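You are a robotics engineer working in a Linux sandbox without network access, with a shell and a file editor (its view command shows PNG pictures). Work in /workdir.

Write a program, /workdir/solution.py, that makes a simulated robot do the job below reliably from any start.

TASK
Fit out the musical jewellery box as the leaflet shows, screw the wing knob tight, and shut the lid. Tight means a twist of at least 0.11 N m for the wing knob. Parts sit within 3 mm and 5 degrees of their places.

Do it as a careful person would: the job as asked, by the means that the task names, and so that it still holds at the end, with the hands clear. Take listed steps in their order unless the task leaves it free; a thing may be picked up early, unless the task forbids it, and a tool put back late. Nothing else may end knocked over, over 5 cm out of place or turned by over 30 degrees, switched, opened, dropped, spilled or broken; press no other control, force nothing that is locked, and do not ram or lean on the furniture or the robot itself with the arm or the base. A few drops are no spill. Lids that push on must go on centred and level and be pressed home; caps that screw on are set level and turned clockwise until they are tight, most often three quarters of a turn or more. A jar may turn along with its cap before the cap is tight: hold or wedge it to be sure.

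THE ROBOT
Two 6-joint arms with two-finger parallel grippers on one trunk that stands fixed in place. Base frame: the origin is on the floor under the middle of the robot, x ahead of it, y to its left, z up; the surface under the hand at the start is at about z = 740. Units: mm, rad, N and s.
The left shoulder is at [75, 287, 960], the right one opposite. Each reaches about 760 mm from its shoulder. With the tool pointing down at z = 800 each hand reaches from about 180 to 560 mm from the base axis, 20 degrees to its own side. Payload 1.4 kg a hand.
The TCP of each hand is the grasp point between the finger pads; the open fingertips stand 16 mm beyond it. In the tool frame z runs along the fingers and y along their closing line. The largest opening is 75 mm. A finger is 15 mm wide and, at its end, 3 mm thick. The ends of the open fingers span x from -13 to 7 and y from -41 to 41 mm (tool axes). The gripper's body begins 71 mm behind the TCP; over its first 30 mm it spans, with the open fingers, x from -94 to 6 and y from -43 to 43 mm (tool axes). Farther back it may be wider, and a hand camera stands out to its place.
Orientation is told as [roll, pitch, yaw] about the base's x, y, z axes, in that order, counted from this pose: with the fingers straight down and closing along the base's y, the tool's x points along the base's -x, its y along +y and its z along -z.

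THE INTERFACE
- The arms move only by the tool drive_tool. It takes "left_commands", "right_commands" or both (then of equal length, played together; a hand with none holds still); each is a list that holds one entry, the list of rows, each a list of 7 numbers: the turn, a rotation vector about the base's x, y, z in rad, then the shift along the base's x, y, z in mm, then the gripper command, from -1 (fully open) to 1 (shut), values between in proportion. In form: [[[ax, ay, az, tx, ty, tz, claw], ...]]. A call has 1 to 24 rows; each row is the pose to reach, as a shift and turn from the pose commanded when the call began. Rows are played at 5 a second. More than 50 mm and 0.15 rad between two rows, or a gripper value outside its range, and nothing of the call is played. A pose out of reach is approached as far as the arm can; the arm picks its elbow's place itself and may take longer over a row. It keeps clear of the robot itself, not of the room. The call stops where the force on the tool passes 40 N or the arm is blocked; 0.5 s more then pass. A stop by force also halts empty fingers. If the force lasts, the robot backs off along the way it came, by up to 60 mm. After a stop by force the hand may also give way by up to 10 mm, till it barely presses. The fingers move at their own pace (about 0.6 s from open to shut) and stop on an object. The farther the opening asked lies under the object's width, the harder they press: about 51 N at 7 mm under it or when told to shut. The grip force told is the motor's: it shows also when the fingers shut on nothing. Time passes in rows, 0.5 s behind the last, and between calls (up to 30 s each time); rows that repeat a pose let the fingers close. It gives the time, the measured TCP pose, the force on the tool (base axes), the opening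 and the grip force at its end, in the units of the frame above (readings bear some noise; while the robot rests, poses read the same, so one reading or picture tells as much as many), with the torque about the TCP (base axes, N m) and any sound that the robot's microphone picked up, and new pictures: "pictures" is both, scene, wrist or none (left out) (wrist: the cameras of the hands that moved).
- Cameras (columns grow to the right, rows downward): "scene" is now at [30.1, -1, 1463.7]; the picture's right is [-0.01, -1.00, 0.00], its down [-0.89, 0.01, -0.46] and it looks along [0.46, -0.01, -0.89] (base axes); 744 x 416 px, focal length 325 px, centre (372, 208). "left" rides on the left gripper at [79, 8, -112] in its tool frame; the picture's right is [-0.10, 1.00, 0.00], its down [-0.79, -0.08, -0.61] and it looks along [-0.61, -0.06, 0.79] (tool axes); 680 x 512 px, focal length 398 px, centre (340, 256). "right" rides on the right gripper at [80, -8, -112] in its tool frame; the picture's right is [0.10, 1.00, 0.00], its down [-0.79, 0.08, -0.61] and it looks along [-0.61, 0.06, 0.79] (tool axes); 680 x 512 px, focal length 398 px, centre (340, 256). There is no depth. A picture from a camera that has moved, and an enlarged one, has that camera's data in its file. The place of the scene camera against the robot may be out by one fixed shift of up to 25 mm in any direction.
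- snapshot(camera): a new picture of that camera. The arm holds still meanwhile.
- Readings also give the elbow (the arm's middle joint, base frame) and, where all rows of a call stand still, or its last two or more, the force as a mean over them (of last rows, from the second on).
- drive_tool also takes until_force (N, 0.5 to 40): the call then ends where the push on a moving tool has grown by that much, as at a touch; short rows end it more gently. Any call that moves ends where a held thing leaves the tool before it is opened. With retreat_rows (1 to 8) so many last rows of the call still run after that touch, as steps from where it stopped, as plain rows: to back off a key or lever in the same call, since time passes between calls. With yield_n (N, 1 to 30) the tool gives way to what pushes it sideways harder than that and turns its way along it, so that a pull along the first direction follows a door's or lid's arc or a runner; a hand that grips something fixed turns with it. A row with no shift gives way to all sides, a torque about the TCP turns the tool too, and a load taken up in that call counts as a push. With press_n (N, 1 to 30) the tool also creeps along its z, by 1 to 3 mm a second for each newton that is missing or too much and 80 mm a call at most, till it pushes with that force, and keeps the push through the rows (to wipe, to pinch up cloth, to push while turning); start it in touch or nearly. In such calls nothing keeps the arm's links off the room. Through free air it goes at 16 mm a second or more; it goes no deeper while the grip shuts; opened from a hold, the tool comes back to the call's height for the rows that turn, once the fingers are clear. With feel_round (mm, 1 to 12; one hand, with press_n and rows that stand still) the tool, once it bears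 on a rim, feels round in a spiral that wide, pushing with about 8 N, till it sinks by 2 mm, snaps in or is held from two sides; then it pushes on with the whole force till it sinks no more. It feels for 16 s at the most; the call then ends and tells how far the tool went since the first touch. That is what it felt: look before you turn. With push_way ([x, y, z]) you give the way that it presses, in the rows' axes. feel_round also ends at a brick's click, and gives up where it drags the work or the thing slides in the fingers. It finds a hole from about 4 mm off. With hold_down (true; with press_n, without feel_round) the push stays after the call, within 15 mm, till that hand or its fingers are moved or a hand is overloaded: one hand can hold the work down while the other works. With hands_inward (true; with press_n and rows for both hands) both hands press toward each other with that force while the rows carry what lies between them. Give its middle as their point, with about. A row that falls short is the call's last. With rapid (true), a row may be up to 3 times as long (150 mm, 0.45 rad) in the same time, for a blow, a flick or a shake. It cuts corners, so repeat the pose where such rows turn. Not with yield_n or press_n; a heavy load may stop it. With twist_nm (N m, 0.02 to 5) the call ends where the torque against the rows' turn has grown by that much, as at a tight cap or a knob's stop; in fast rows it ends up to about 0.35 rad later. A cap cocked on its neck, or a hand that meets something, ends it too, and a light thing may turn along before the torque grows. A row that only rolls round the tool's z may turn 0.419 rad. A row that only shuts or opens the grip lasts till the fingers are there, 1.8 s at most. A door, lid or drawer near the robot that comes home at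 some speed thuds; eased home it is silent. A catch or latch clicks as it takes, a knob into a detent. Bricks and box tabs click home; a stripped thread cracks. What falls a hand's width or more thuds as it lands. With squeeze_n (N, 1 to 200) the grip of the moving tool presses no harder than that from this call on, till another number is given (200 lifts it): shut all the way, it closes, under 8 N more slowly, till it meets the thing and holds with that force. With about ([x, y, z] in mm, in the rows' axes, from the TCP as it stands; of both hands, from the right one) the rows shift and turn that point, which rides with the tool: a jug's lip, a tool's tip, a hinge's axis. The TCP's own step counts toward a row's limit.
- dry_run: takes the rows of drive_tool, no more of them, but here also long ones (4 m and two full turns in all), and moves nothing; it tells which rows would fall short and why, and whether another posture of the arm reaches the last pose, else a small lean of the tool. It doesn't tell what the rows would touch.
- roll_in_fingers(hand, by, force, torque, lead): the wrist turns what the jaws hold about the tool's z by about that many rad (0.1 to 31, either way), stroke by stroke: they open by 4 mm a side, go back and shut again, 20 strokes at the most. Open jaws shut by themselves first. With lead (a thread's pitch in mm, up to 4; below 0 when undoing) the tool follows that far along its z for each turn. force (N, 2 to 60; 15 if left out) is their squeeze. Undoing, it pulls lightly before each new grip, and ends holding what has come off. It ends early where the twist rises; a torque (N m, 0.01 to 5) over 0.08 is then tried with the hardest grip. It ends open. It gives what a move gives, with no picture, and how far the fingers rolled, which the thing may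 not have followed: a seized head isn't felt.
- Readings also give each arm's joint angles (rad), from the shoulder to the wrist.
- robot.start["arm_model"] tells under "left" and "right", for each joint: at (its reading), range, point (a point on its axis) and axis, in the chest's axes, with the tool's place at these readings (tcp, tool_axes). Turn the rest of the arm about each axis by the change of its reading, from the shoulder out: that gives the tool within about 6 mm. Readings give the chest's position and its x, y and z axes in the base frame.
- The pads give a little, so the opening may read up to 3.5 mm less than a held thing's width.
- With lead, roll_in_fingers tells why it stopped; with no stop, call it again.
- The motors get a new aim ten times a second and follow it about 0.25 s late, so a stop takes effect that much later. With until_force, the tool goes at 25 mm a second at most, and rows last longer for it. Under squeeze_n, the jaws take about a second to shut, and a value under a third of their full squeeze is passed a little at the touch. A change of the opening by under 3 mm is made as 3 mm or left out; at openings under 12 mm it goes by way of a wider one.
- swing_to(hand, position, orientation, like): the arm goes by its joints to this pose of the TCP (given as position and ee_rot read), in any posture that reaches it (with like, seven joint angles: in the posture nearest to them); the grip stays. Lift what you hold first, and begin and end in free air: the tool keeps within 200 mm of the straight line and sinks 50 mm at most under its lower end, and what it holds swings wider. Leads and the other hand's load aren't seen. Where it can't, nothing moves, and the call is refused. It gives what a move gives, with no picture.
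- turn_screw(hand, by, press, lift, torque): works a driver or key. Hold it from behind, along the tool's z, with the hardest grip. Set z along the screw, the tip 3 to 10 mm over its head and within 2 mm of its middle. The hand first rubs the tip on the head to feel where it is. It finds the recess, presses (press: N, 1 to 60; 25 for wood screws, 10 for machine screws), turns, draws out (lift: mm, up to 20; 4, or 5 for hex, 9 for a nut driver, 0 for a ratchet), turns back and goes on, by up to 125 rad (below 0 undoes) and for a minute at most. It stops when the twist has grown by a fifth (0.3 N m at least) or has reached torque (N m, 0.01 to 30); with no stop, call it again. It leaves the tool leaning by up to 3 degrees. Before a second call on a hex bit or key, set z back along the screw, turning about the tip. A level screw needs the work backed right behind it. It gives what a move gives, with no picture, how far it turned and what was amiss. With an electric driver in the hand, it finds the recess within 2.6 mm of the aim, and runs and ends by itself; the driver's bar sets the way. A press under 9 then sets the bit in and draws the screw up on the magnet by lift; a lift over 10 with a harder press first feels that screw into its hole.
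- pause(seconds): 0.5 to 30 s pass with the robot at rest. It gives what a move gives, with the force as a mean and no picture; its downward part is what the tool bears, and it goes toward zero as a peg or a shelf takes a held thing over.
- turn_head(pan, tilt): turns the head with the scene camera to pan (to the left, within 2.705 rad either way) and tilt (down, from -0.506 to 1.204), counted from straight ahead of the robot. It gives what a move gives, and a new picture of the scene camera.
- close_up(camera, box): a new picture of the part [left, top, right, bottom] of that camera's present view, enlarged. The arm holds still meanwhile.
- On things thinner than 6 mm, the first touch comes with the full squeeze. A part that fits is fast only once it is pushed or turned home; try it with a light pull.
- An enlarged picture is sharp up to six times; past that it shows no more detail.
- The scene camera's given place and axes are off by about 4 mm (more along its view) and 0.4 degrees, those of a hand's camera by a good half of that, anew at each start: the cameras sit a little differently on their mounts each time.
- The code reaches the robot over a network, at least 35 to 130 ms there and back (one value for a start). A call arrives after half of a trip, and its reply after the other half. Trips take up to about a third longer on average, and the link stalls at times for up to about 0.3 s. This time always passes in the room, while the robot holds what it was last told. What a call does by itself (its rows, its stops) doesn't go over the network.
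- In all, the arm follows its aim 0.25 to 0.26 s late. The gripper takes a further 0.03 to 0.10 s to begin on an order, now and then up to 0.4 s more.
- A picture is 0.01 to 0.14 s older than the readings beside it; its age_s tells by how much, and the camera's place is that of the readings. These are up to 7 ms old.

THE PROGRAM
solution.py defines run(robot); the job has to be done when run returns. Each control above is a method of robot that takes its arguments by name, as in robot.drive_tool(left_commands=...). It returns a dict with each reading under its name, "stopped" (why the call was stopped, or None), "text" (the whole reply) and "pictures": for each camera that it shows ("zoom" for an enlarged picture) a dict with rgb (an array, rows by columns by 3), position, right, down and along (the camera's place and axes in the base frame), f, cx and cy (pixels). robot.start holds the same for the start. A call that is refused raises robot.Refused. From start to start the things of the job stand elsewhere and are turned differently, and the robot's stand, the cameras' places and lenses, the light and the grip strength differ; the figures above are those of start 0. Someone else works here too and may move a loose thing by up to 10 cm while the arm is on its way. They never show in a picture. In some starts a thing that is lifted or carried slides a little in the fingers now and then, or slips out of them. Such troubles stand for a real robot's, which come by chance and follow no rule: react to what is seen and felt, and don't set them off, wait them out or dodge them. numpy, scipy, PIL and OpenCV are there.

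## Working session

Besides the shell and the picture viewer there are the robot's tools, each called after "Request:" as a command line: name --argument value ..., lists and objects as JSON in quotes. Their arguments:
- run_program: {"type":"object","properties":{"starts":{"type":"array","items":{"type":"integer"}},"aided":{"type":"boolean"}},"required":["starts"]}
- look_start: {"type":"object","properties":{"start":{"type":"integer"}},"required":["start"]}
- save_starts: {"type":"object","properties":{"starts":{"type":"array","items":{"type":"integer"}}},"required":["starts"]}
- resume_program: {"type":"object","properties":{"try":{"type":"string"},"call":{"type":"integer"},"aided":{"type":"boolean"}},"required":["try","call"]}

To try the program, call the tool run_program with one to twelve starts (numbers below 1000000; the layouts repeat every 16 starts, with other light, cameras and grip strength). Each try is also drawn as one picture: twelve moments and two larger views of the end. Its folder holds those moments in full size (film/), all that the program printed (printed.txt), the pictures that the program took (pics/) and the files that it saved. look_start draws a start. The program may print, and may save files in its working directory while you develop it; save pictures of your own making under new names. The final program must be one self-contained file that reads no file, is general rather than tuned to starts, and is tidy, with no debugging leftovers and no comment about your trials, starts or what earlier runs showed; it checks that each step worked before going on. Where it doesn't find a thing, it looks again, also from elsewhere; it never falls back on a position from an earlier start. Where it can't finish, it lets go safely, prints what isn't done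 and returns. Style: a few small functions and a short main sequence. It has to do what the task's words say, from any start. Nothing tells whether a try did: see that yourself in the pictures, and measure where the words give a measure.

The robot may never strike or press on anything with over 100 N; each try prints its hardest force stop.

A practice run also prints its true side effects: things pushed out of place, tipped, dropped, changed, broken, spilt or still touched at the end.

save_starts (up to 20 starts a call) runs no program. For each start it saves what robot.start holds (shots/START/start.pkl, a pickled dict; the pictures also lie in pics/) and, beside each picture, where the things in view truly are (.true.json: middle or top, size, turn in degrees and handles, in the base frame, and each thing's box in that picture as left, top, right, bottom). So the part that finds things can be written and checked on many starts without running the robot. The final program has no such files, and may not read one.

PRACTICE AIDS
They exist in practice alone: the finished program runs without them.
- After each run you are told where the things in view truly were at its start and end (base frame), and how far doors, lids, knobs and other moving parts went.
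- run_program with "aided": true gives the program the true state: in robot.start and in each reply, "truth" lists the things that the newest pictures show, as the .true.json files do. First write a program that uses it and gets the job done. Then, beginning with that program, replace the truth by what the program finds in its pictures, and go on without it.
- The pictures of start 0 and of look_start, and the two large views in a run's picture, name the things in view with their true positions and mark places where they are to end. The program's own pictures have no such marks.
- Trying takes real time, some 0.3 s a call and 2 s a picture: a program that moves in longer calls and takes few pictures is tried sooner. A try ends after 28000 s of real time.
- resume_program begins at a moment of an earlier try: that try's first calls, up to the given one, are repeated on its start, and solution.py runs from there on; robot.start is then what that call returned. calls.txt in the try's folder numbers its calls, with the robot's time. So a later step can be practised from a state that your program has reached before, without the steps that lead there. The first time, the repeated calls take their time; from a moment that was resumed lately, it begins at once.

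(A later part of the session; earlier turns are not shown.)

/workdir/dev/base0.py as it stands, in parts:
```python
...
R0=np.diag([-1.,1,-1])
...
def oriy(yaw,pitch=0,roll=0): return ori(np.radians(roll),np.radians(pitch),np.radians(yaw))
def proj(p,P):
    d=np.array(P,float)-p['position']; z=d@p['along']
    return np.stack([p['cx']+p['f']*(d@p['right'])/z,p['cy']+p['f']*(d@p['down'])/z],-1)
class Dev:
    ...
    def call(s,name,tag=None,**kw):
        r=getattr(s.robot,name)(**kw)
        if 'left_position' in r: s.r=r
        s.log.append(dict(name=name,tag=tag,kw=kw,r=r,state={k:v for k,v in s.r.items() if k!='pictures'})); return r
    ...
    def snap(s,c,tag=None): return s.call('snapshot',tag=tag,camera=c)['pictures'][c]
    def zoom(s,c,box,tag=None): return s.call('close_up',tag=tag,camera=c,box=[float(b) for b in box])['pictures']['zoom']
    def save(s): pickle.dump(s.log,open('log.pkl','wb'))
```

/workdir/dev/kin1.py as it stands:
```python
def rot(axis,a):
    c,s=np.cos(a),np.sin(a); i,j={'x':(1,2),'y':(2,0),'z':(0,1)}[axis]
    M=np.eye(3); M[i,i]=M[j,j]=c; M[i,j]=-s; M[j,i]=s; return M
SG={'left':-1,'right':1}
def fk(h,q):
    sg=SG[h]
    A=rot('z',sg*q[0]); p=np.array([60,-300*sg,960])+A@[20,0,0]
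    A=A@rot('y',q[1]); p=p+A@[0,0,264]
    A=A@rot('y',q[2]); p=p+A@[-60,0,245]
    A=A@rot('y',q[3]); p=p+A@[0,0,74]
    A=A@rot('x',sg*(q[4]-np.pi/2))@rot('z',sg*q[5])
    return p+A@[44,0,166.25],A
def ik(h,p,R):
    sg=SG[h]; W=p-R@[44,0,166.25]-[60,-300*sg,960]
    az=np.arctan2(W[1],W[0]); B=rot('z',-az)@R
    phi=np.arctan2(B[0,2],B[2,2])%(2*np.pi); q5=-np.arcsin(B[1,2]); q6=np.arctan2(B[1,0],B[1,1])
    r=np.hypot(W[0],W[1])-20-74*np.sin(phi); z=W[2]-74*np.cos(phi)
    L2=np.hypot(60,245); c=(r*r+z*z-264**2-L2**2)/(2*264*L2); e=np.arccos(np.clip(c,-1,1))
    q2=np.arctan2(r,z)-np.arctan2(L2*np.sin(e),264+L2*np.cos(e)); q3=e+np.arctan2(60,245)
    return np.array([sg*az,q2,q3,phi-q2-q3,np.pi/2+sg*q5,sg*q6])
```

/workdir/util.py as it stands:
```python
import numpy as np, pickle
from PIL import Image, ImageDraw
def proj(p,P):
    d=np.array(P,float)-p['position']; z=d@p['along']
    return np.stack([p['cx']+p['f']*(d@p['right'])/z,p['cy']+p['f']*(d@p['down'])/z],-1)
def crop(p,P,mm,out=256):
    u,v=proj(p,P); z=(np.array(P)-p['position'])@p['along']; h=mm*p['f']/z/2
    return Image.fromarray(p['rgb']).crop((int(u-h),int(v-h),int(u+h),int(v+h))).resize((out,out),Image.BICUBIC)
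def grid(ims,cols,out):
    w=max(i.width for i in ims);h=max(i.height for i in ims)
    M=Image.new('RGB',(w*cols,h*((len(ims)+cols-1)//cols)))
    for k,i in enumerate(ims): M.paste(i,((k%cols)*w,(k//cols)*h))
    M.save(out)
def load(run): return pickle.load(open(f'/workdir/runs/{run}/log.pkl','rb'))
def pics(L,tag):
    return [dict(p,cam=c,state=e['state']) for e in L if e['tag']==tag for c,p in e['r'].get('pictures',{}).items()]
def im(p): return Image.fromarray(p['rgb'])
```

```bash
cd /workdir; cat > dev/an2.py <<'E'
import sys; sys.path.insert(0,'/workdir')
from util import *
exec(open('dev/base0.py').read()+open('dev/kin1.py').read())
import matplotlib
E
python3 -c "import matplotlib" ; python3 - <<'E'
exec(open('dev/base0.py').read()+open('dev/kin1.py').read())
rec=pickle.load(open('runs/007_start0/rec.pkl','rb'))
np.set_printoptions(suppress=True,linewidth=200,precision=1)
for i,(tag,t,p,R,pr,Rr,F) in enumerate(rec):
    if i<76 and (i<6 or i%2==0 or tag=='pause') or 104<i<150 and i%3==0 or i>160: print(i,tag,t,p-[400,-200,860],pr-[400,-200,860],'cmd-q mrad',(1000*(ik('right',p,R)-ik('right',pr,Rr))).round(0),np.array(F))
E
```

```text
0 swing 1.0 [0. 0. 0.] [-13.1   0.1   3.6] cmd-q mrad [ -4.  10. -10. -44.  10. -12.] [-1.5  0.4 -0.7]
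1 pause 2.5 [0. 0. 0.] [-5.7  1.8  1.9] cmd-q mrad [ -4.   8.  -7. -15.   9.  -9.] [-2.5 -0.2 -0.5]
2 pause 4.1 [0. 0. 0.] [-5.6  1.7  2. ] cmd-q mrad [ -3.   8.  -7. -15.   9.  -8.] [-2.3 -0.6  0.2]
3 pause 5.7 [0. 0. 0.] [-5.4  1.7  2. ] cmd-q mrad [ -3.   7.  -6. -15.   9.  -8.] [-1.5 -0.2  0.5]
4 pause 7.2 [0. 0. 0.] [-5.3  1.7  2. ] cmd-q mrad [ -3.   7.  -5. -16.   9. -10.] [-2.5 -1.   0.4]
5 z 8.0 [ 0.  0. -2.] [-4.   2.   1.6] cmd-q mrad [ -3.  11.  -4. -14.   9. -10.] [-1.1  0.4  0.3]
6 z 8.7 [ 0.  0. -4.] [-2.9  2.4  1.1] cmd-q mrad [ -3.  14.  -2. -13.   9. -10.] [-1.4 -0.4  1.5]
8 z 10.2 [ 0.  0. -8.] [0.2 3.2 0.2] cmd-q mrad [ -3.  18.   7. -14.   8. -10.] [-1.1  1.   1.8]
10 z 11.8 [  0.   0. -12.] [ 2.3  3.4 -3.5] cmd-q mrad [ -3.  12.  18. -18.   9.  -8.] [-0.5  0.5  0.5]
12 z 13.3 [  0.   0. -16.] [ 3.4  3.7 -6.2] cmd-q mrad [ -3.  15.  20. -18.   8.  -8.] [0.5 1.1 2.3]
14 z 14.8 [  0.   0. -20.] [  2.6   3.4 -10.3] cmd-q mrad [ -3.  18.  16. -17.   8.  -8.] [-0.6 -0.2  1.8]
16 z 16.3 [  0.   0. -16.] [  1.9   3.2 -10.9] cmd-q mrad [-2. 12.  5. -2.  8. -8.] [-0.9 -0.2  0.4]
18 z 17.9 [  0.   0. -12.] [  1.7   3.1 -10.8] cmd-q mrad [-2.  5. -1.  9.  9. -8.] [-1.9 -0.3  1. ]
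20 z 19.4 [ 0.  0. -8.] [ -0.7   2.7 -10.4] cmd-q mrad [ -3.   1. -11.  15.   8.  -8.] [-1.2 -0.7 -0.1]
22 z 21.0 [ 0.  0. -4.] [-3.8  1.7 -9.3] cmd-q mrad [ -3.  -5. -17.  11.   8.  -8.] [-1.8 -0.6 -0.5]
24 z 22.5 [0. 0. 0.] [-5.4  1.3 -7.7] cmd-q mrad [ -2. -10. -20.  11.   9.  -7.] [-2.7 -0.1 -1.8]
26 z 24.1 [0. 0. 4.] [-6.1  0.9 -5.4] cmd-q mrad [ -2. -15. -22.  12.   9.  -7.] [-2.2 -0.7 -1.1]
28 z 25.6 [0. 0. 8.] [-6.   1.4 -2.9] cmd-q mrad [ -3. -21. -19.  11.  10.  -6.] [-2.   0.2 -2. ]
30 z 27.1 [ 0.  0. 12.] [-7.1  0.7 -0.5] cmd-q mrad [ -2. -22. -24.  13.   9.  -7.] [-0.8  0.3 -1.4]
32 z 28.8 [ 0.  0. 16.] [-6.5  0.6  3. ] cmd-q mrad [ -2. -25. -22.  13.   7.  -7.] [-0.9  0.3 -2.8]
34 z 30.3 [ 0.  0. 20.] [-5.3  1.4  8. ] cmd-q mrad [ -3. -26. -16.  10.   9.  -7.] [-1.   0.2 -2.8]
36 z 31.8 [ 0.  0. 16.] [-4.6  1.1  8.8] cmd-q mrad [ -2. -21.  -3.  -6.   8.  -7.] [ 0.1  1.  -1.6]
38 z 33.3 [ 0.  0. 12.] [-3.2  1.3  8.4] cmd-q mrad [ -1. -18.   8. -16.   9.  -6.] [ 2.8  1.3 -0.5]
40 z 34.8 [0. 0. 8.] [-0.3  2.   7.8] cmd-q mrad [ -1. -12.  16. -16.   8.  -6.] [2.1 0.3 0.2]
42 z 36.4 [0. 0. 4.] [-0.8  2.3  4.7] cmd-q mrad [ -2.  -8.  13. -16.   8.  -6.] [2.5 1.2 0. ]
44 z 37.9 [0. 0. 0.] [0.7 2.9 2.8] cmd-q mrad [ -3.  -3.  15. -14.   8.  -8.] [1.2 1.2 0.5]
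45 pause 41.4 [0. 0. 0.] [0.5 2.8 2.6] cmd-q mrad [ -3.  -4.  16. -15.   8.  -8.] [1.8 0.7 0.6]
46 x 42.2 [-1.  0.  0.] [-1.6  1.8  0.5] cmd-q mrad [ -1.  -7.  11. -12.   7.  -6.] [2.7 1.4 0. ]
48 x 43.7 [-3.  0.  0.] [-2.8  1.6 -0.2] cmd-q mrad [ -0. -12.  16. -14.   8.  -4.] [2.5 0.8 0.8]
50 x 45.2 [-5.  0.  0.] [-5.   1.8 -1.8] cmd-q mrad [ -1. -19.  18. -15.   7.  -5.] [3.9 1.8 0.5]
52 x 46.8 [-7.  0.  0.] [-7.8  0.9 -4. ] cmd-q mrad [  1. -25.  17. -15.   7.  -3.] [4.3 1.2 0.1]
54 x 48.3 [-5.  0.  0.] [-7.5  0.5 -4. ] cmd-q mrad [  1. -18.   7. -12.   7.  -3.] [1.9 1.3 0.7]
56 x 49.8 [-3.  0.  0.] [-7.5  0.3 -3.9] cmd-q mrad [ -0. -11.  -4.  -8.   7.  -5.] [ 1.1  0.1 -0.7]
58 x 51.3 [-1.  0.  0.] [-7.4  0.1 -3.8] cmd-q mrad [ -1.  -4. -15.  -4.   7.  -6.] [-1.3 -0.3 -0.6]
60 x 52.9 [1. 0. 0.] [-4.5  1.  -2.1] cmd-q mrad [ -2.   0. -13.  -4.   8.  -7.] [-2.1 -1.1 -1.6]
62 x 54.4 [3. 0. 0.] [-0.4  1.5  0.1] cmd-q mrad [ -2.   8. -13.   2.   8.  -7.] [-3.9 -1.4 -0.7]
64 x 55.9 [5. 0. 0.] [2.7 2.2 2.1] cmd-q mrad [ -3.  14. -12.   4.   8.  -6.] [-4.3 -1.3 -0.6]
66 x 57.4 [7. 0. 0.] [4.5 2.7 2.6] cmd-q mrad [ -5.  18. -17.   8.   7.  -8.] [-4.7 -1.6 -0.2]
68 x 58.9 [5. 0. 0.] [5.5 2.9 2.8] cmd-q mrad [-3.  8.  1.  1.  8. -6.] [-3.3 -0.4 -0.6]
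70 x 60.5 [3. 0. 0.] [5.6 3.  2.7] cmd-q mrad [-2.  1. 11. -2.  8. -5.] [-0.2 -0.3  1.3]
72 x 62.0 [1. 0. 0.] [5.3 3.2 2.6] cmd-q mrad [-2. -5. 21. -5.  8. -5.] [ 2.3 -0.1  0.9]
74 pause 66.3 [0. 0. 0.] [2.5 2.6 1.2] cmd-q mrad [-1. -8. 17. -7.  9. -4.] [2.1 1.4 0.4]
105 rx 92.6 [0. 0. 0.] [-1.2  1.6 -0.9] cmd-q mrad [ 1. -0. -4.  2. 12. -1.] [-0.5 -0.2 -0.4]
108 rx 95.0 [0. 0. 0.] [-0.8 -0.5  0.1] cmd-q mrad [ 6.  5. -7.  4. 13.  9.] [-3.4 -1.1 -0.5]
111 rx 97.2 [0. 0. 0.] [-0.2 -1.3  0. ] cmd-q mrad [ -1.  -3.   4.  -6. -11.  -3.] [-0.3 -0.3  0.2]
114 rx 99.5 [0. 0. 0.] [-0.6  1.3  0. ] cmd-q mrad [-10.  -7.  11. -12. -15. -13.] [2.2 1.6 1. ]
117 rx 101.9 [0. 0. 0.] [-0.3  1.  -0.8] cmd-q mrad [ -7. -14.  16. -17. -12. -12.] [ 3.3  0.3 -0.4]
120 rx 104.2 [0. 0. 0.] [-0.5  1.3 -1. ] cmd-q mrad [ -3. -12.  12. -12.   1.  -7.] [ 0.7 -0.1 -0.8]
123 rx 106.5 [0. 0. 0.] [-0.5  0.  -1.2] cmd-q mrad [ 5. -5.  2. -2. 13.  3.] [-0.9 -0.9  0. ]
126 ry 108.7 [0. 0. 0.] [-1.8 -1.  -4.8] cmd-q mrad [  7. -25.  14. -17.  12.   6.] [ 4.7  1.1 -0.8]
129 ry 111.0 [0. 0. 0.] [-1.  -0.9 -5.2] cmd-q mrad [  4. -16.  -0.   2.   7.   8.] [ 2.4 -0.3  0.4]
132 ry 113.3 [0. 0. 0.] [-2.8 -1.7 -2.4] cmd-q mrad [  3.  10. -26.  18.   1.   6.] [-2.9 -0.6 -0.5]
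135 ry 115.6 [0. 0. 0.] [ 0.4 -1.3  2.3] cmd-q mrad [  2.  17. -15.  13.  -4.   2.] [-3.6 -1.4 -0.6]
138 ry 118.0 [0. 0. 0.] [-1.1 -2.   2.5] cmd-q mrad [  0.  27. -29.  21. -10.  -0.] [-5.9 -1.4 -1.1]
141 ry 120.2 [0. 0. 0.] [ 0.6 -1.1  2.3] cmd-q mrad [  2.  -3.  13. -15.  -3.   2.] [1.3 0.7 0.8]
144 rz 122.5 [0. 0. 0.] [ 0.6  0.  -2.1] cmd-q mrad [ -0. -21.  22. -18.   1.  12.] [3.7 1.3 0.2]
147 rz 124.8 [0. 0. 0.] [-0.6  0.2 -4.1] cmd-q mrad [ -2. -20.  12.  -9.   1.  12.] [3.4 1.8 0.3]
161 rz 135.5 [0. 0. 0.] [-1.3 -1.1 -3.7] cmd-q mrad [  2. -17.   7.  -9.   1.   8.] [ 2.8  0.4 -0.3]
162 rz 136.2 [0. 0. 0.] [-1.3 -0.7 -3.7] cmd-q mrad [  1. -17.   8.  -9.   1.   7.] [ 2.  -1.1 -0.1]
163 rz 137.0 [0. 0. 0.] [-1.3 -0.5 -3.7] cmd-q mrad [ -1. -17.   7.  -8.   0.   9.] [1.4 0.1 0.5]
164 rand 138.9 [ 16.4 -46.  -27.5] [ 13.9 -46.4 -33.2] cmd-q mrad [ -5. -23.  12. -14. -11.  10.] [3.9 0.6 0.1]
165 rest 142.5 [ 16.4 -46.  -27.5] [ 13.9 -46.3 -33. ] cmd-q mrad [ -5. -22.  11. -14. -11.   8.] [ 2.7 -0.1 -1.7]
166 rand 145.4 [12.8 45.9  2.6] [10.9 45.8  4.9] cmd-q mrad [  3.  24. -27.  18.   8. -13.] [-4.1 -2.  -0.4]Traceback (most recent call last):
  File "<string>", line 1, in <module>
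    import matplotlib
ModuleNotFoundError: No module named 'matplotlib'
```

```bash
cd /workdir; mkdir -p src; cat > src/a_geom.py <<'E'
import cv2
import numpy as np
from scipy import ndimage
from scipy.spatial import ConvexHull
from scipy.spatial.transform import Rotation

TABLE = 740.0
DEG = np.pi / 180


# ---------------------------------------------------------------- poses

def move(x=0.0, y=0.0, z=0.0):
    T = np.eye(4)
    T[:3, 3] = x, y, z
    return T


def turn(axis, angle):
    i, j = {'x': (1, 2), 'y': (2, 0), 'z': (0, 1)}[axis]
    T = np.eye(4)
    T[i, i] = T[j, j] = np.cos(angle)
    T[j, i], T[i, j] = np.sin(angle), -np.sin(angle)
    return T


def inv(T):
    M = np.eye(4)
    M[:3, :3], M[:3, 3] = T[:3, :3].T, -T[:3, :3].T @ T[:3, 3]
    return M


def apply(T, points):
    return np.asarray(points, float) @ T[:3, :3].T + T[:3, 3]


def nudge(T, d):
    """T shifted by d[:3] and turned about its own origin by d[3:], both in the outer axes."""
    M = T.copy()
    M[:3, :3] = Rotation.from_rotvec(d[3:]).as_matrix() @ T[:3, :3]
    M[:3, 3] += d[:3]
    return M


def between(A, B):
    """The nudge that takes A to B."""
    return np.r_[B[:3, 3] - A[:3, 3], Rotation.from_matrix(B[:3, :3] @ A[:3, :3].T).as_rotvec()]


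def raised(T, height):
    return move(z=height) @ T


def heading(T):
    return np.arctan2(T[1, 0], T[0, 0])


def flat(x, y, yaw, z=TABLE):
    return move(x, y, z) @ turn('z', yaw)


def norm(v):
    return float(np.linalg.norm(v))


DOWN = turn('y', np.pi)
E
cat > src/b_shape.py <<'E'


# ---------------------------------------------------------------- shapes

def block(x0, x1, y0, y1, z0, z1):
    return np.array([(x, y, z) for x in (x0, x1) for y in (y0, y1) for z in (z0, z1)], float)


def lathe(profile, x=0.0, y=0.0, sides=24):
    """An upright round body from (radius, height) pairs."""
    a = np.arange(sides) * 2 * np.pi / sides
    return np.array([(x + r * np.cos(t), y + r * np.sin(t), z) for r, z in profile for t in a])


def slab(length, width, radius, profile, sides=4):
    """A body with a rounded oblong plan from (inset, height) pairs."""
    points = []
    for k, (sx, sy) in enumerate(((1, 1), (-1, 1), (-1, -1), (1, -1))):
        for a in (k + np.linspace(0, 1, sides + 1)) * np.pi / 2:
            points += [(sx * (length / 2 - radius) + (radius - inset) * np.cos(a),
                        sy * (width / 2 - radius) + (radius - inset) * np.sin(a), z) for inset, z in profile]
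    return np.array(points)


class Shape:
    """A union of convex solids, with points spread along their edges."""

    def __init__(self, solids, step=2.0, crease=35):
        self.solids, self.planes, rows = solids, [], []
        self.corners = np.vstack(solids)
        first = 0
        for corners in solids:
            hull = ConvexHull(corners)
            self.planes.append(np.unique(hull.equations.round(5), axis=0))
            for i, others in enumerate(hull.neighbors):
                for k, j in enumerate(others):
                    n1, n2 = hull.equations[i, :3], hull.equations[j, :3]
                    if i < j and n1 @ n2 < 0.99999:
                        a, b = np.delete(hull.simplices[i], k)
                        n = max(1, round(norm(corners[b] - corners[a]) / step))
                        rows += [(first + a, first + b, (m + 0.5) / n, *n1, *n2) for m in range(n)]
            first += len(corners)
        rows = np.array(rows)
        self.ends, self.share = rows[:, :2].astype(int), rows[:, 2:3]
        a, b = self.corners[self.ends[:, 0]], self.corners[self.ends[:, 1]]
        self.points = a + (b - a) * self.share
        self.along = (b - a) / np.linalg.norm(b - a, axis=1, keepdims=True)
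        self.n1, self.n2 = rows[:, 3:6], rows[:, 6:9]
        self.sharp = (self.n1 * self.n2).sum(1) < np.cos(crease * DEG)
        touching = sum(((self.points @ p[:, :3].T + p[:, 3]).max(1) < 0.02).astype(int) for p in self.planes)
        self.free = touching < 2

    def hides(self, eye, points, margin=-0.05):
        """Which points lie behind or in the shape, grown by margin, as seen from eye."""
        hidden = np.zeros(len(points), bool)
        for p in self.planes:
            at_eye = p[:, :3] @ eye + p[:, 3] - margin
            at_point = points @ p[:, :3].T + p[:, 3] - margin
            cross = at_eye / (at_eye - at_point + 1e-12)
            enter = np.where((at_eye > 0) & (at_point <= 0), cross, 0).max(1)
            leave = np.where((at_eye <= 0) & (at_point > 0), cross, 1).min(1)
            hidden |= (enter < leave) & ~((at_eye > 0) & (at_point > 0)).any(1)
        return hidden

    def edges(self, eye):
        """The numbers of the edge points that show from eye."""
        sight = eye - self.points
        f1, f2 = (sight * self.n1).sum(1) > 0, (sight * self.n2).sum(1) > 0
        found = np.flatnonzero(self.free & ((f1 != f2) | (self.sharp & f1)))
        return found[~self.hides(eye, self.points[found])]
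E
cat > src/c_fit.py <<'E'


# ---------------------------------------------------------------- fitting shapes to pictures

class View:
    """A picture and the pose of its camera."""

    def __init__(self, picture, shift=np.eye(4)):
        self.rgb, self.f = picture['rgb'], picture['f']
        self.centre = np.array([picture['cx'], picture['cy']]) - 0.5
        self.size = np.array(self.rgb.shape[1::-1])
        pose = move(*picture['position'])
        pose[:3, :3] = Rotation.from_matrix(np.c_[picture['right'], picture['down'], picture['along']]).as_matrix()
        self.pose = shift @ pose
        self.tone = cv2.GaussianBlur(np.log(self.rgb.astype(np.float32) + 20), (0, 0), 0.7)
        self.blockers = []

    @property
    def eye(self):
        return self.pose[:3, 3]

    def project(self, points):
        p = apply(inv(self.pose), points)
        return self.centre + self.f * p[..., :2] / np.maximum(p[..., 2:], 1)

    def on_level(self, pixels, z):
        rays = np.c_[(np.reshape(pixels, (-1, 2)) - self.centre) / self.f, np.ones(np.size(pixels) // 2)]
        rays = rays @ self.pose[:3, :3].T
        return self.eye + rays * (z - self.eye[2]) / rays[:, 2:]

    def shows(self, points, border=4):
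        uv = self.project(points)
        seen = ((uv > border) & (uv < self.size - 1 - border)).all(1)
        for shape, T, margin in self.blockers:
            seen[seen] = ~shape.hides(apply(inv(T), self.eye), apply(inv(T), points[seen]), margin)
        return seen

    def sample(self, uv):
        uv = uv.astype(np.float32)
        return cv2.remap(self.tone, uv[..., 0], uv[..., 1], cv2.INTER_LINEAR, borderMode=cv2.BORDER_REPLICATE)


def contrast(step):
    """How much two neighbouring tones differ; a change of hue counts more than one of brightness."""
    grey = step.mean(-1, keepdims=True)
    return np.sqrt(grey[..., 0] ** 2 + 3 * ((step - grey) ** 2).sum(-1))


def outline(view, shape, T):
    """The edge points of a posed shape that the view shows: numbers, places, pixels and unit normals."""
    index = shape.edges(apply(inv(T), view.eye))
    index = index[view.shows(apply(T, shape.points[index]))]
    points = apply(T, shape.points[index])
    uv = view.project(points)
    tangent = view.project(points + 0.1 * shape.along[index] @ T[:3, :3].T) - uv
    normal = tangent[:, ::-1] * (1, -1) / (np.linalg.norm(tangent, axis=1, keepdims=True) + 1e-9)
    return index, points, uv, normal


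def edge_profiles(view, uv, normal, reach):
    """Edge strength, from 0 to 1, at whole pixels along each normal."""
    offsets = np.arange(-reach - 2, reach + 3)
    line = uv[:, None] + offsets[:, None] * normal[:, None]
    side = (normal[:, ::-1] * (1, -1))[:, None]
    tones = [view.sample(line + k * side) for k in (-1.5, 0, 1.5)]
    mean = sum(tones) / 3
    across = contrast(mean[:, 2:] - mean[:, :-2]) / 2
    along = contrast(tones[2] - tones[0])[:, 1:-1] / 3
    strength = np.maximum(across - 0.8 * along - 0.006, 0)
    return strength / (strength + 0.03), across


def match_edges(view, uv, normal, reach):
    """For each point, the offset along its normal to the likeliest edge, and how sure that edge is."""
    strength, across = edge_profiles(view, uv, normal, reach)
    peak = (across[:, 1:-1] >= across[:, 2:]) & (across[:, 1:-1] > across[:, :-2])
    offsets = np.arange(-reach, reach + 1)
    merit = peak * strength[:, 1:-1] * np.exp(-0.5 * (offsets / (0.7 * reach)) ** 2)
    best, rows = merit.argmax(1), np.arange(len(uv))
    a, b, c = (across[rows, best + k] for k in range(3))
    fine = np.clip(0.5 * (a - c) / (a - 2 * b + c - 1e-9), -0.5, 0.5)
    return offsets[best] + fine, (peak * strength[:, 1:-1])[rows, best]


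def refine(views, shape, T, spread, reaches=(10, 6, 4, 3, 2), prior=None):
    """Draws a posed shape onto the edges in the views; spread is the prior's doubt in mm and rad.

    Gives the pose, the share of its outline that is borne out, and the pose's information matrix."""
    prior = T if prior is None else prior
    belief = np.diag(1 / np.asarray(spread, float) ** 2)
    support, information = 0.0, belief
    for reach in reaches:
        rows, offsets, sure = [], [], []
        for view in views:
            _, points, uv, normal = outline(view, shape, T)
            if len(uv):
                offset, weight = match_edges(view, uv, normal, reach)
                local = apply(inv(view.pose), points)
                slope = np.c_[normal, -(normal * local[:, :2]).sum(1) / local[:, 2]] * view.f / local[:, 2:]
                slope = slope @ view.pose[:3, :3].T
                rows.append(np.c_[slope, np.cross(points - T[:3, 3], slope)])
                offsets.append(offset)
                sure.append(weight)
        if sum(map(len, rows)) < 10:
            return T, 0.0, belief
        rows, offsets, sure = np.vstack(rows), np.concatenate(offsets), np.concatenate(sure)
        d, back = np.zeros(6), between(T, prior)
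        for scale in reach * np.array([0.7, 0.45, 0.3, 0.22]):
            weight = sure / (1 + ((offsets - rows @ d) / scale) ** 2) ** 2 / max(1.0, 2 * scale) ** 2
            information = belief + rows.T @ (rows * weight[:, None])
            d = np.linalg.solve(information, rows.T @ (weight * offsets) + belief @ back)
        support = float(np.mean(sure * np.exp(-0.5 * (offsets - rows @ d) ** 2)))
        T = nudge(T, d)
    return T, support, information


def slide_onto(view, shape, T, reach_mm, turns=(0.0,), keep=3):
    """The best few poses among those that are T slid across the view and turned about the vertical."""
    depth = apply(inv(view.pose), T[:3, 3])[2]
    reach = reach_mm * view.f / depth
    cell = max(1.0, min(reach / 14, 1.2 * view.f / depth))
    tone = cv2.GaussianBlur(view.tone, (0, 0), 0.45 * cell) if cell > 1.5 else view.tone
    tone = cv2.warpAffine(tone, np.float32([[1 / cell, 0, 0], [0, 1 / cell, 0]]),
                          tuple((view.size / cell).astype(int).tolist()), borderMode=cv2.BORDER_REPLICATE)
    gy, gx = np.gradient(tone, axis=(0, 1))
    slopes = np.array([contrast(gx * np.cos(a) + gy * np.sin(a)) for a in np.arange(8) * np.pi / 8])
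    maps = np.maximum(slopes - np.roll(slopes, 4, 0) - 0.006, 0)
    maps = maps / (maps + 0.04)
    n = int(np.ceil(reach / cell))
    maps = np.pad(maps, ((0, 0), (n + 1, n + 2), (n + 1, n + 2)), constant_values=0.1)
    windows = np.lib.stride_tricks.sliding_window_view(maps, (2 * n + 1, 2 * n + 1), (1, 2))
    found = []
    for angle in turns:
        M = nudge(T, np.array([0, 0, 0, 0, 0, angle]))
        _, _, uv, normal = outline(view, shape, M)
        if len(uv) < 10:
            continue
        thin = 1 + len(uv) // 350
        col, row = (np.round(uv[::thin] / cell).astype(int) + 1).T
        sector = np.round(np.arctan2(normal[::thin, 1], normal[::thin, 0]) * 8 / np.pi).astype(int) % 8
        score = windows[sector, row, col].mean(0)
        for r, c in np.argwhere((score == ndimage.maximum_filter(score, 5)) & (score > 0.75 * score.max())):
            shift = view.pose[:3, :2] @ (c - n, r - n) * cell * depth / view.f
            found.append((score[r, c], move(*shift) @ M))
    return [M for _, M in sorted(found, key=lambda item: -item[0])[:keep]]
E
cat > dev/tools.py <<'E'
import sys,glob,pickle,os,time
sys.path.insert(0,'/workdir')
from PIL import Image, ImageDraw
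from util import grid,load,pics
def overlay(view,items,scale=1,color=None):
    img=cv2.resize(view.rgb,None,fx=scale,fy=scale,interpolation=cv2.INTER_CUBIC).copy()
    for shape,T in items:
        _,_,uv,nm=outline(view,shape,T)
        if not len(uv): continue
        off,w=match_edges(view,uv,nm,2)
        for p,o,ww in zip(uv,off,w):
            c=color or ((0,255,0) if ww>0.2 and abs(o)<1 else (255,0,255))
            cv2.circle(img,tuple(np.round(((p+.5)*scale-.5)*16).astype(int).tolist()),12,c,-1,cv2.LINE_AA,4)
    return Image.fromarray(img)
def toolpose(st,h):
    T=move(*st[h+'_position']); T[:3,:3]=Rotation.from_euler('xyz',st[h+'_ee_rot']).as_matrix(); return T@DOWN
def calibrate(build,par,free,groups,rounds=(4,3,3,2,2),step=2.0,crease=35,spread=(50,50,50,.2,.2,.2)):
    """groups: list of [views,T]; refines the named dimensions together with the poses"""
    from scipy.optimize import least_squares
    par=dict(par)
    for reach in rounds:
        S=Shape(build(**par),step,crease); obs=[]
        for g in groups:
            g[1]=refine(g[0],S,g[1],spread,(reach,reach))[0]
            o=[]
            for v in g[0]:
                idx,_,uv,nm=outline(v,S,g[1])
                if not len(uv): continue
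                off,w=match_edges(v,uv,nm,reach); o.append((v,idx,uv+nm*off[:,None],nm,np.sqrt(w)))
            obs.append(o)
        def res(x):
            C=np.vstack(build(**{**par,**dict(zip(free,x))})); P=C[S.ends[:,0]]*(1-S.share)+C[S.ends[:,1]]*S.share
            out=[(x[:len(free)]-x0[:len(free)])*0.5]
            for k,(g,o) in enumerate(zip(groups,obs)):
                d=x[len(free)+6*k:][:6]; T=nudge(g[1],d); out.append(d/np.array(spread))
                out+=[((v.project(apply(T,P[idx]))-q)*nm).sum(1)*w for v,idx,q,nm,w in o]
            return np.concatenate(out)
        x0=np.r_[[par[f] for f in free],np.zeros(6*len(groups))]
        s=least_squares(res,x0,loss='cauchy',f_scale=0.25*reach,max_nfev=8,x_scale='jac')
        par.update(zip(free,s.x))
        for k,g in enumerate(groups): g[1]=nudge(g[1],s.x[len(free)+6*k:][:6])
    print({k:round(float(v),2) for k,v in par.items()},'rms',np.median(np.abs(s.fun)).round(2))
    return par
np.set_printoptions(suppress=True,linewidth=200,precision=2)
def dd(d): return np.r_[d[:3],d[3:]/DEG].round(2)
E
cat > dev/env.py <<'E'
import glob
for f in sorted(glob.glob('/workdir/src/*.py'))+['/workdir/dev/tools.py']: exec(compile(open(f).read(),f,'exec'))
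E
python3 - <<'E'
exec(open('dev/env.py').read())
L=load('006_start0')
grid([Image.fromarray(pics(L,t)[0]['rgb']) for t in ['box_hi','g0.0','g0.8','g1.0']],2,'/tmp/a.png')
E
```

```text
(no output)
```

View /tmp/a.png

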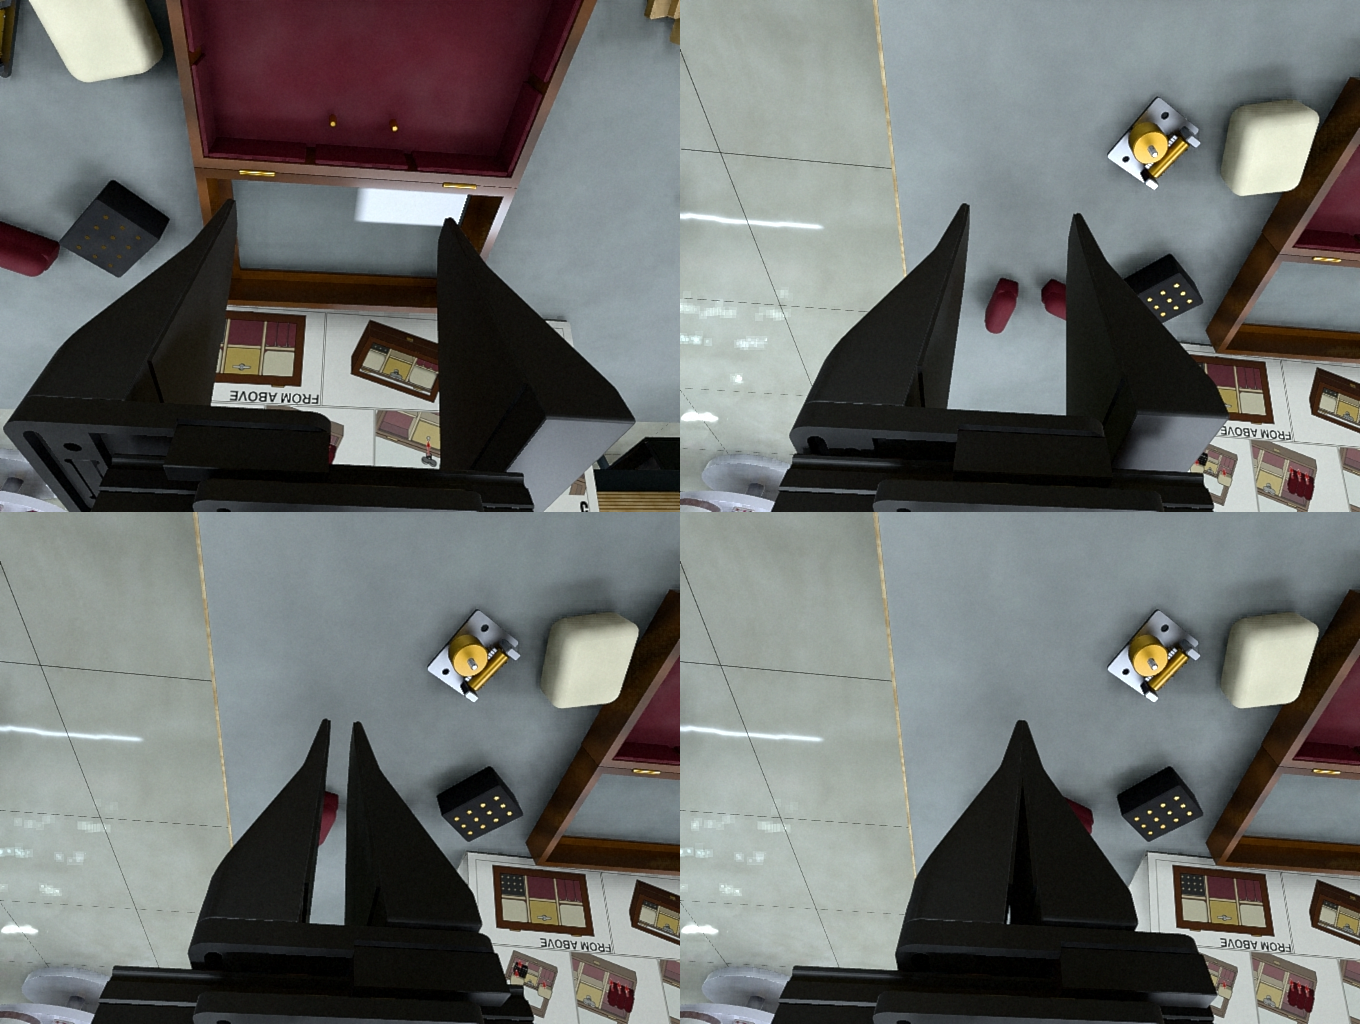

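```bash
cd /workdir; cat > dev/e3.py <<'E'
def run(robot):
    D=Dev(robot)
    try:
        def sw(h,p,R):
            e=Rot.from_matrix(R@R0).as_euler('xyz')
            try: D.call('swing_to',hand=h,position=[float(x) for x in p],orientation=[float(x) for x in e])
            except robot.Refused as x: print('refused',p,x); return False
            D.call('pause',seconds=0.5); return True
        def zoomat(P,w,tag):
            p=D.snap('scene'); u,v=proj(p,P); hh=w*416/744
            u=np.clip(u,w,744-w); v=np.clip(v,hh,416-hh); D.zoom('scene',[u-w,v-hh,u+w,v+hh],tag)
        sw('left',[200,480,1000],oriy(0))
        D.call('turn_head',pan=0,tilt=0.95)
        for k,R in enumerate([rot('z',1.2)@rot('y',np.pi/2)@rot('z',a) for a in (0,1.57,-1.57,0.8,-0.8)]):
            P=np.array([400,80,1020.])
            if sw('right',P,R):
                zoomat(P-R[:,2]*90-R[:,0]*10,150,'grip%d'%k); zoomat(P-R[:,2]*25,62,'grip%d'%k)
        sw('right',[200,-500,1000],oriy(0))
        zoomat([500,-55,760],95,'box_scene')
        rng=np.random.default_rng(1)
        for h in ('right','left'):
            n=0
            while n<14:
                R=oriy(rng.uniform(-100,100),rng.uniform(-25,15),rng.uniform(-20,20)); P=np.array([440,-55,850])+rng.uniform(-1,1,3)*[70,80,30]
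                q=ik(h,P,R)
                cam=P+R@[79,0,-112]; al=R@[-.61,0,.79]; hit=cam+al*(774-cam[2])/al[2]
                if q[2]<0.5 or abs(q[3])>1.45 or abs(q[5])>1.95 or np.abs(hit[:2]-[460,-55]).max()>110: continue
                if sw(h,P,R): D.snap(h,'box_'+h); n+=1
            sw(h,[200,-500*SG[h],1000],oriy(0))
    finally: D.save()
E
cat dev/base0.py dev/kin1.py dev/e3.py > solution.py
```

```text
(no output)
```

Request:
run_program --starts '[0,16]'

```text
start 0: the program ran to its end; ended at 93 s after 125 calls; force stops 1, the hardest at 40 N; side effects: none; picture: runs/008_start0/film.png
truly, at the start (base frame, mm): jewellery box middle [440.0, -55.0, 757.0], turned -90.0 degrees; long divider middle [332.0, 202.0, 761.0], turned 15.0 degrees; short divider middle [344.0, 158.0, 761.0], turned 15.0 degrees; short divider middle [355.0, 115.0, 761.0], turned 15.0 degrees; music movement middle [434.0, -292.0, 757.0], turned 152.0 degrees; movement cover middle [355.0, 349.0, 756.0], turned -22.0 degrees; ring roll middle [604.0, -331.0, 757.0], turned -26.0 degrees; ring roll middle [295.0, -402.0, 757.0], turned -42.0 degrees; ring roll middle [615.0, -398.0, 757.0], turned -105.0 degrees; watch pillow middle [287.0, -101.0, 757.0], turned -46.0 degrees; watch pillow middle [425.0, -212.0, 757.0], turned 14.0 degrees; earring pad middle [579.0, -244.0, 755.0], turned -44.0 degrees; divider rack middle [344.0, 158.0, 748.0], turned -75.0 degrees; jewellery box glass lid middle [575.0, -55.0, 753.0], turned to 180.0 degrees (shut 0.0, open 180.0); parts rest middle [378.0, 339.0, 747.0], turned -22.0 degrees
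truly, at the end (base frame, mm): jewellery box middle [440.0, -55.0, 757.0], turned -90.0 degrees; long divider middle [332.0, 202.0, 761.0], turned 15.0 degrees; short divider middle [344.0, 158.0, 761.0], turned 15.0 degrees; short divider middle [355.0, 115.0, 761.0], turned 15.0 degrees; music movement middle [434.0, -292.0, 757.0], turned 152.0 degrees; movement cover middle [355.0, 349.0, 756.0], turned -22.0 degrees; ring roll middle [604.0, -331.0, 757.0], turned -26.0 degrees; ring roll middle [295.0, -402.0, 757.0], turned -42.0 degrees; ring roll middle [615.0, -398.0, 757.0], turned -105.0 degrees; watch pillow middle [287.0, -101.0, 757.0], turned -46.0 degrees; watch pillow middle [425.0, -212.0, 757.0], turned 14.0 degrees; earring pad middle [579.0, -244.0, 755.0], turned -44.0 degrees; wing knob middle [509.0, 225.0, 746.0], turned 23.0 degrees; card drawer middle [388.0, 504.0, 755.0], turned -87.0 degrees; card drawer middle [388.0, 615.0, 755.0], turned -94.0 degrees; parts rest middle [378.0, 339.0, 747.0], turned -22.0 degrees
truly, parts that move: jewellery box glass lid turns from 0 (shut) to 180 (open) degrees: 180 at the start, 180 to 180 on the way, 180 at the end

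start 16: the program ran to its end; ended at 98 s after 125 calls; force stops 0; side effects: none; picture: runs/008_start16/film.png
truly, at the start (base frame, mm): jewellery box middle [440.0, -55.0, 757.0], turned -90.0 degrees; long divider middle [332.0, 202.0, 761.0], turned 15.0 degrees; short divider middle [344.0, 158.0, 761.0], turned 15.0 degrees; short divider middle [355.0, 115.0, 761.0], turned 15.0 degrees; music movement middle [434.0, -292.0, 757.0], turned 152.0 degrees; movement cover middle [355.0, 349.0, 756.0], turned -22.0 degrees; ring roll middle [604.0, -331.0, 757.0], turned -26.0 degrees; ring roll middle [295.0, -402.0, 757.0], turned -42.0 degrees; ring roll middle [615.0, -398.0, 757.0], turned -105.0 degrees; watch pillow middle [287.0, -101.0, 757.0], turned -46.0 degrees; watch pillow middle [425.0, -212.0, 757.0], turned 14.0 degrees; earring pad middle [579.0, -244.0, 755.0], turned -44.0 degrees; wing knob middle [509.0, 225.0, 746.0], turned 23.0 degrees; divider rack middle [344.0, 158.0, 748.0], turned -75.0 degrees; parts rest middle [378.0, 339.0, 747.0], turned -22.0 degrees; jewellery box glass lid middle [575.0, -55.0, 753.0], turned to 180.0 degrees (shut 0.0, open 180.0)
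truly, at the end (base frame, mm): jewellery box middle [440.0, -55.0, 757.0], turned -90.0 degrees; long divider middle [332.0, 202.0, 761.0], turned 15.0 degrees; short divider middle [344.0, 158.0, 761.0], turned 15.0 degrees; short divider middle [355.0, 115.0, 761.0], turned 15.0 degrees; music movement middle [434.0, -292.0, 757.0], turned 152.0 degrees; movement cover middle [355.0, 349.0, 756.0], turned -22.0 degrees; ring roll middle [604.0, -331.0, 757.0], turned -26.0 degrees; ring roll middle [295.0, -402.0, 757.0], turned -42.0 degrees; ring roll middle [615.0, -398.0, 757.0], turned -105.0 degrees; watch pillow middle [287.0, -101.0, 757.0], turned -46.0 degrees; watch pillow middle [425.0, -212.0, 757.0], turned 14.0 degrees; earring pad middle [579.0, -244.0, 755.0], turned -44.0 degrees; wing knob middle [509.0, 225.0, 746.0], turned 23.0 degrees; card drawer middle [388.0, 504.0, 755.0], turned -87.0 degrees; card drawer middle [388.0, 615.0, 755.0], turned -94.0 degrees; parts rest middle [378.0, 339.0, 747.0], turned -22.0 degrees
truly, parts that move: jewellery box glass lid turns from 0 (shut) to 180 (open) degrees: 180 at the start, 180 to 180 on the way, 180 at the end
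```

```bash
cd /workdir; python3 - <<'E'
exec(open('dev/env.py').read())
L=load('008_start0')
for i,e in enumerate(L):
    if e['r'].get('stopped'): print(i,e['name'],e['kw'],e['r']['stopped'],e['state']['right_position'],e['state']['left_position'],L[i-1]['state']['right_position'])
L=load('008_start16')
ims=[Image.fromarray(p['rgb']) for k in range(3) for p in pics(L,'grip%d'%k)]
print(len(ims))
grid(ims,2,'/tmp/a.png')
E
```

```text
108 swing_to {'hand': 'left', 'position': [471.699449491892, 3.886095300671819, 822.969027078203], 'orientation': [0.34326172028234525, -0.28972744485901814, -1.4251844248767815]} stopped (left hand): the force on the tool passed its limit at 40 N (the readings are from after the stop); the commanded pose is now the measured one [203.7, -503.4, 998.9] [408.6, -26.1, 813.8] [203.4, -503.3, 999.0]
6
```

View /tmp/a.png

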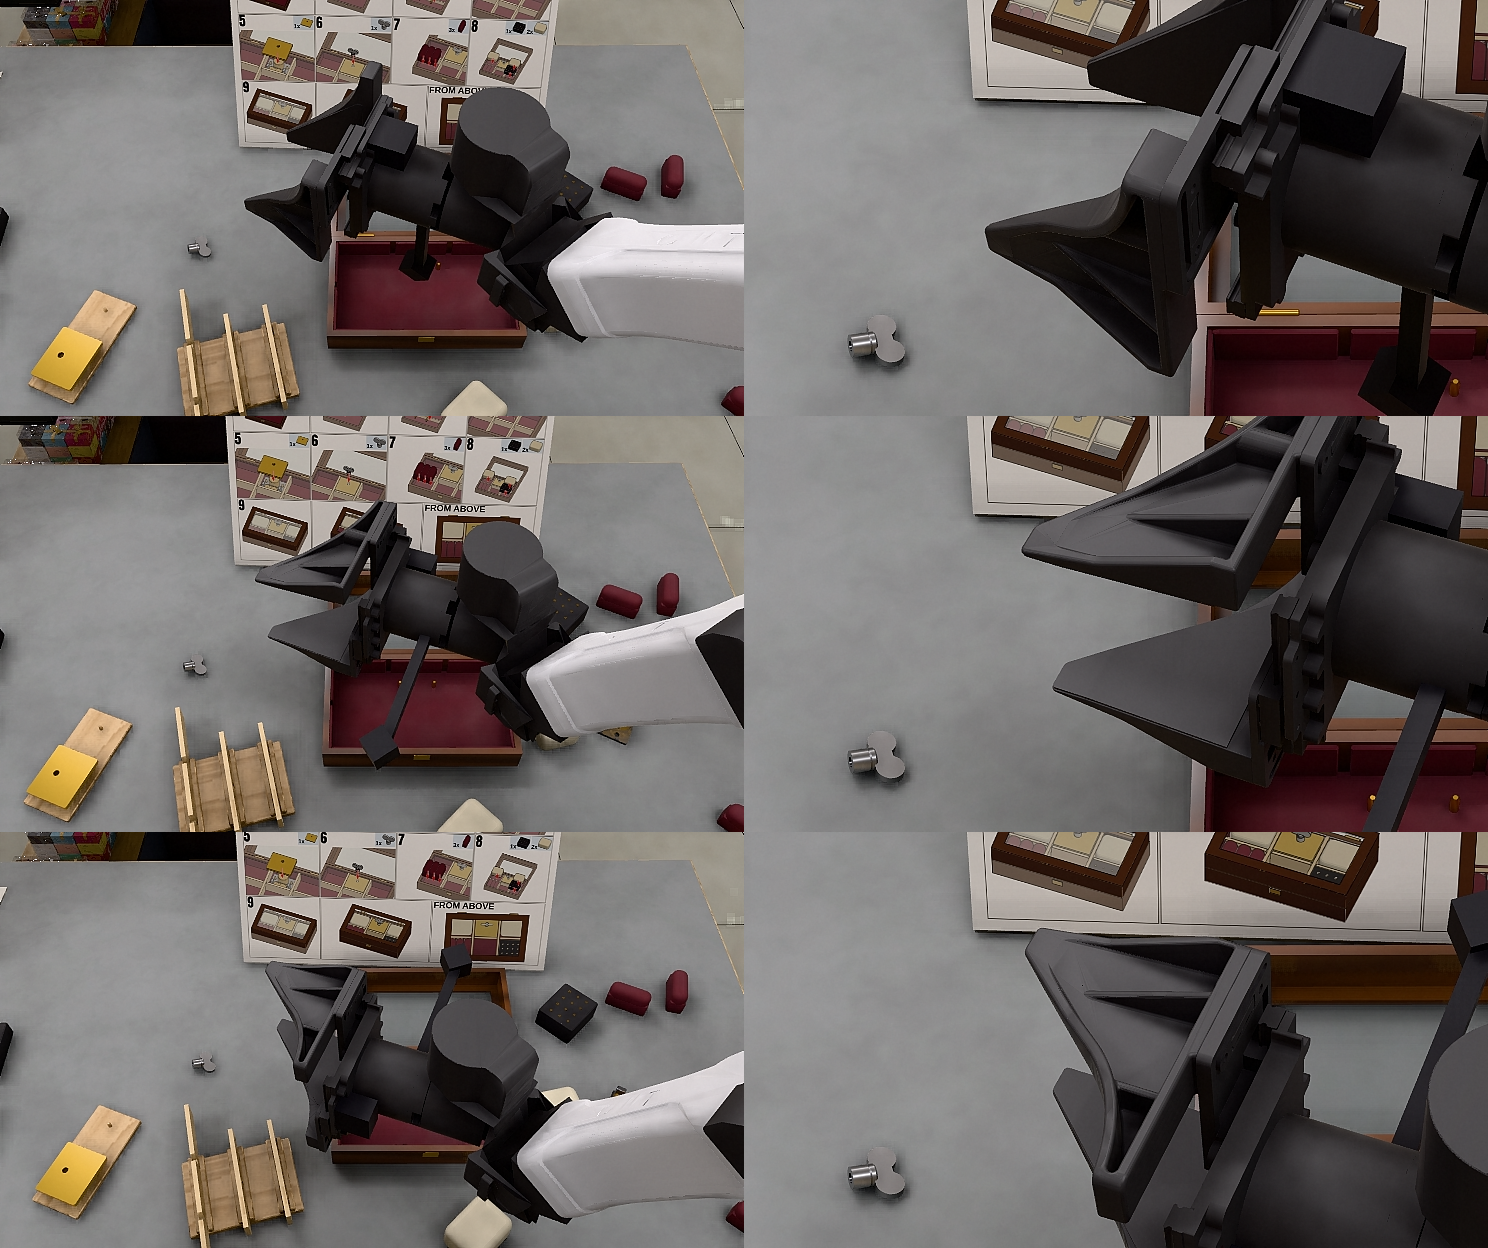

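```bash
cd /workdir; cat > dev/c_grip.py <<'E'
exec(open('/workdir/dev/env.py').read())
def fingers(gap=75,z0=16,a0=-3,b0=3,t0=3,z1=-6,a1=-15,b1=6,t1=7,z2=-45,a2=-45,b2=9,t2=24,z3=-58,a3=-70,b3=10,t3=28,c1=3,c2=8):
    out=[]
    sec=[(z0,a0,b0,t0,t0),(z1,a1,b1,t1,t1),(z2,a2,b2,t2,t2),(z3,a3,b3,t3,t3)]
    for s in (1,-1):
        for A,B in zip(sec,sec[1:]):
            out.append(np.array([(x,s*(gap/2+y),z) for z,a,b,t,u in (A,B) for x,y in ((a,0),(b,0),(b,t),(a,u))]))
    return out
if __name__=='__main__':
    S=Shape(fingers())
    L=load('008_start16'); ims=[]
    for k in range(3):
        p=pics(L,'grip%d'%k)[1]; v=View(p); T=toolpose(p['state'],'right')
        c=slide_onto(v,S,T,35,turns=np.arange(-6,7,2)*DEG)
        T2,sup,_=max((refine([v],S,M,(20,20,20,.1,.1,.1)) for M in c),key=lambda r:r[1]); print(sup,dd(between(T,T2)))
        ims.append(overlay(v,[(S,T2)]))
    st=pickle.load(open('shots/0/start.pkl','rb'))
    v=View(st['pictures']['right']); ims.append(overlay(v,[(S,toolpose(st,'right'))]))
    grid(ims,2,'/tmp/a.png')
E
python3 dev/c_grip.py
```

```text
0.28728896205994664 [-1.68 -9.09  9.22 -0.09  0.31  2.96]
0.3060402698828628 [ -5.31 -14.67   2.49   0.61  -0.82   7.05]
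0.2732716928566036 [-12.94 -13.28   8.96   0.15  -0.57  -4.47]
```

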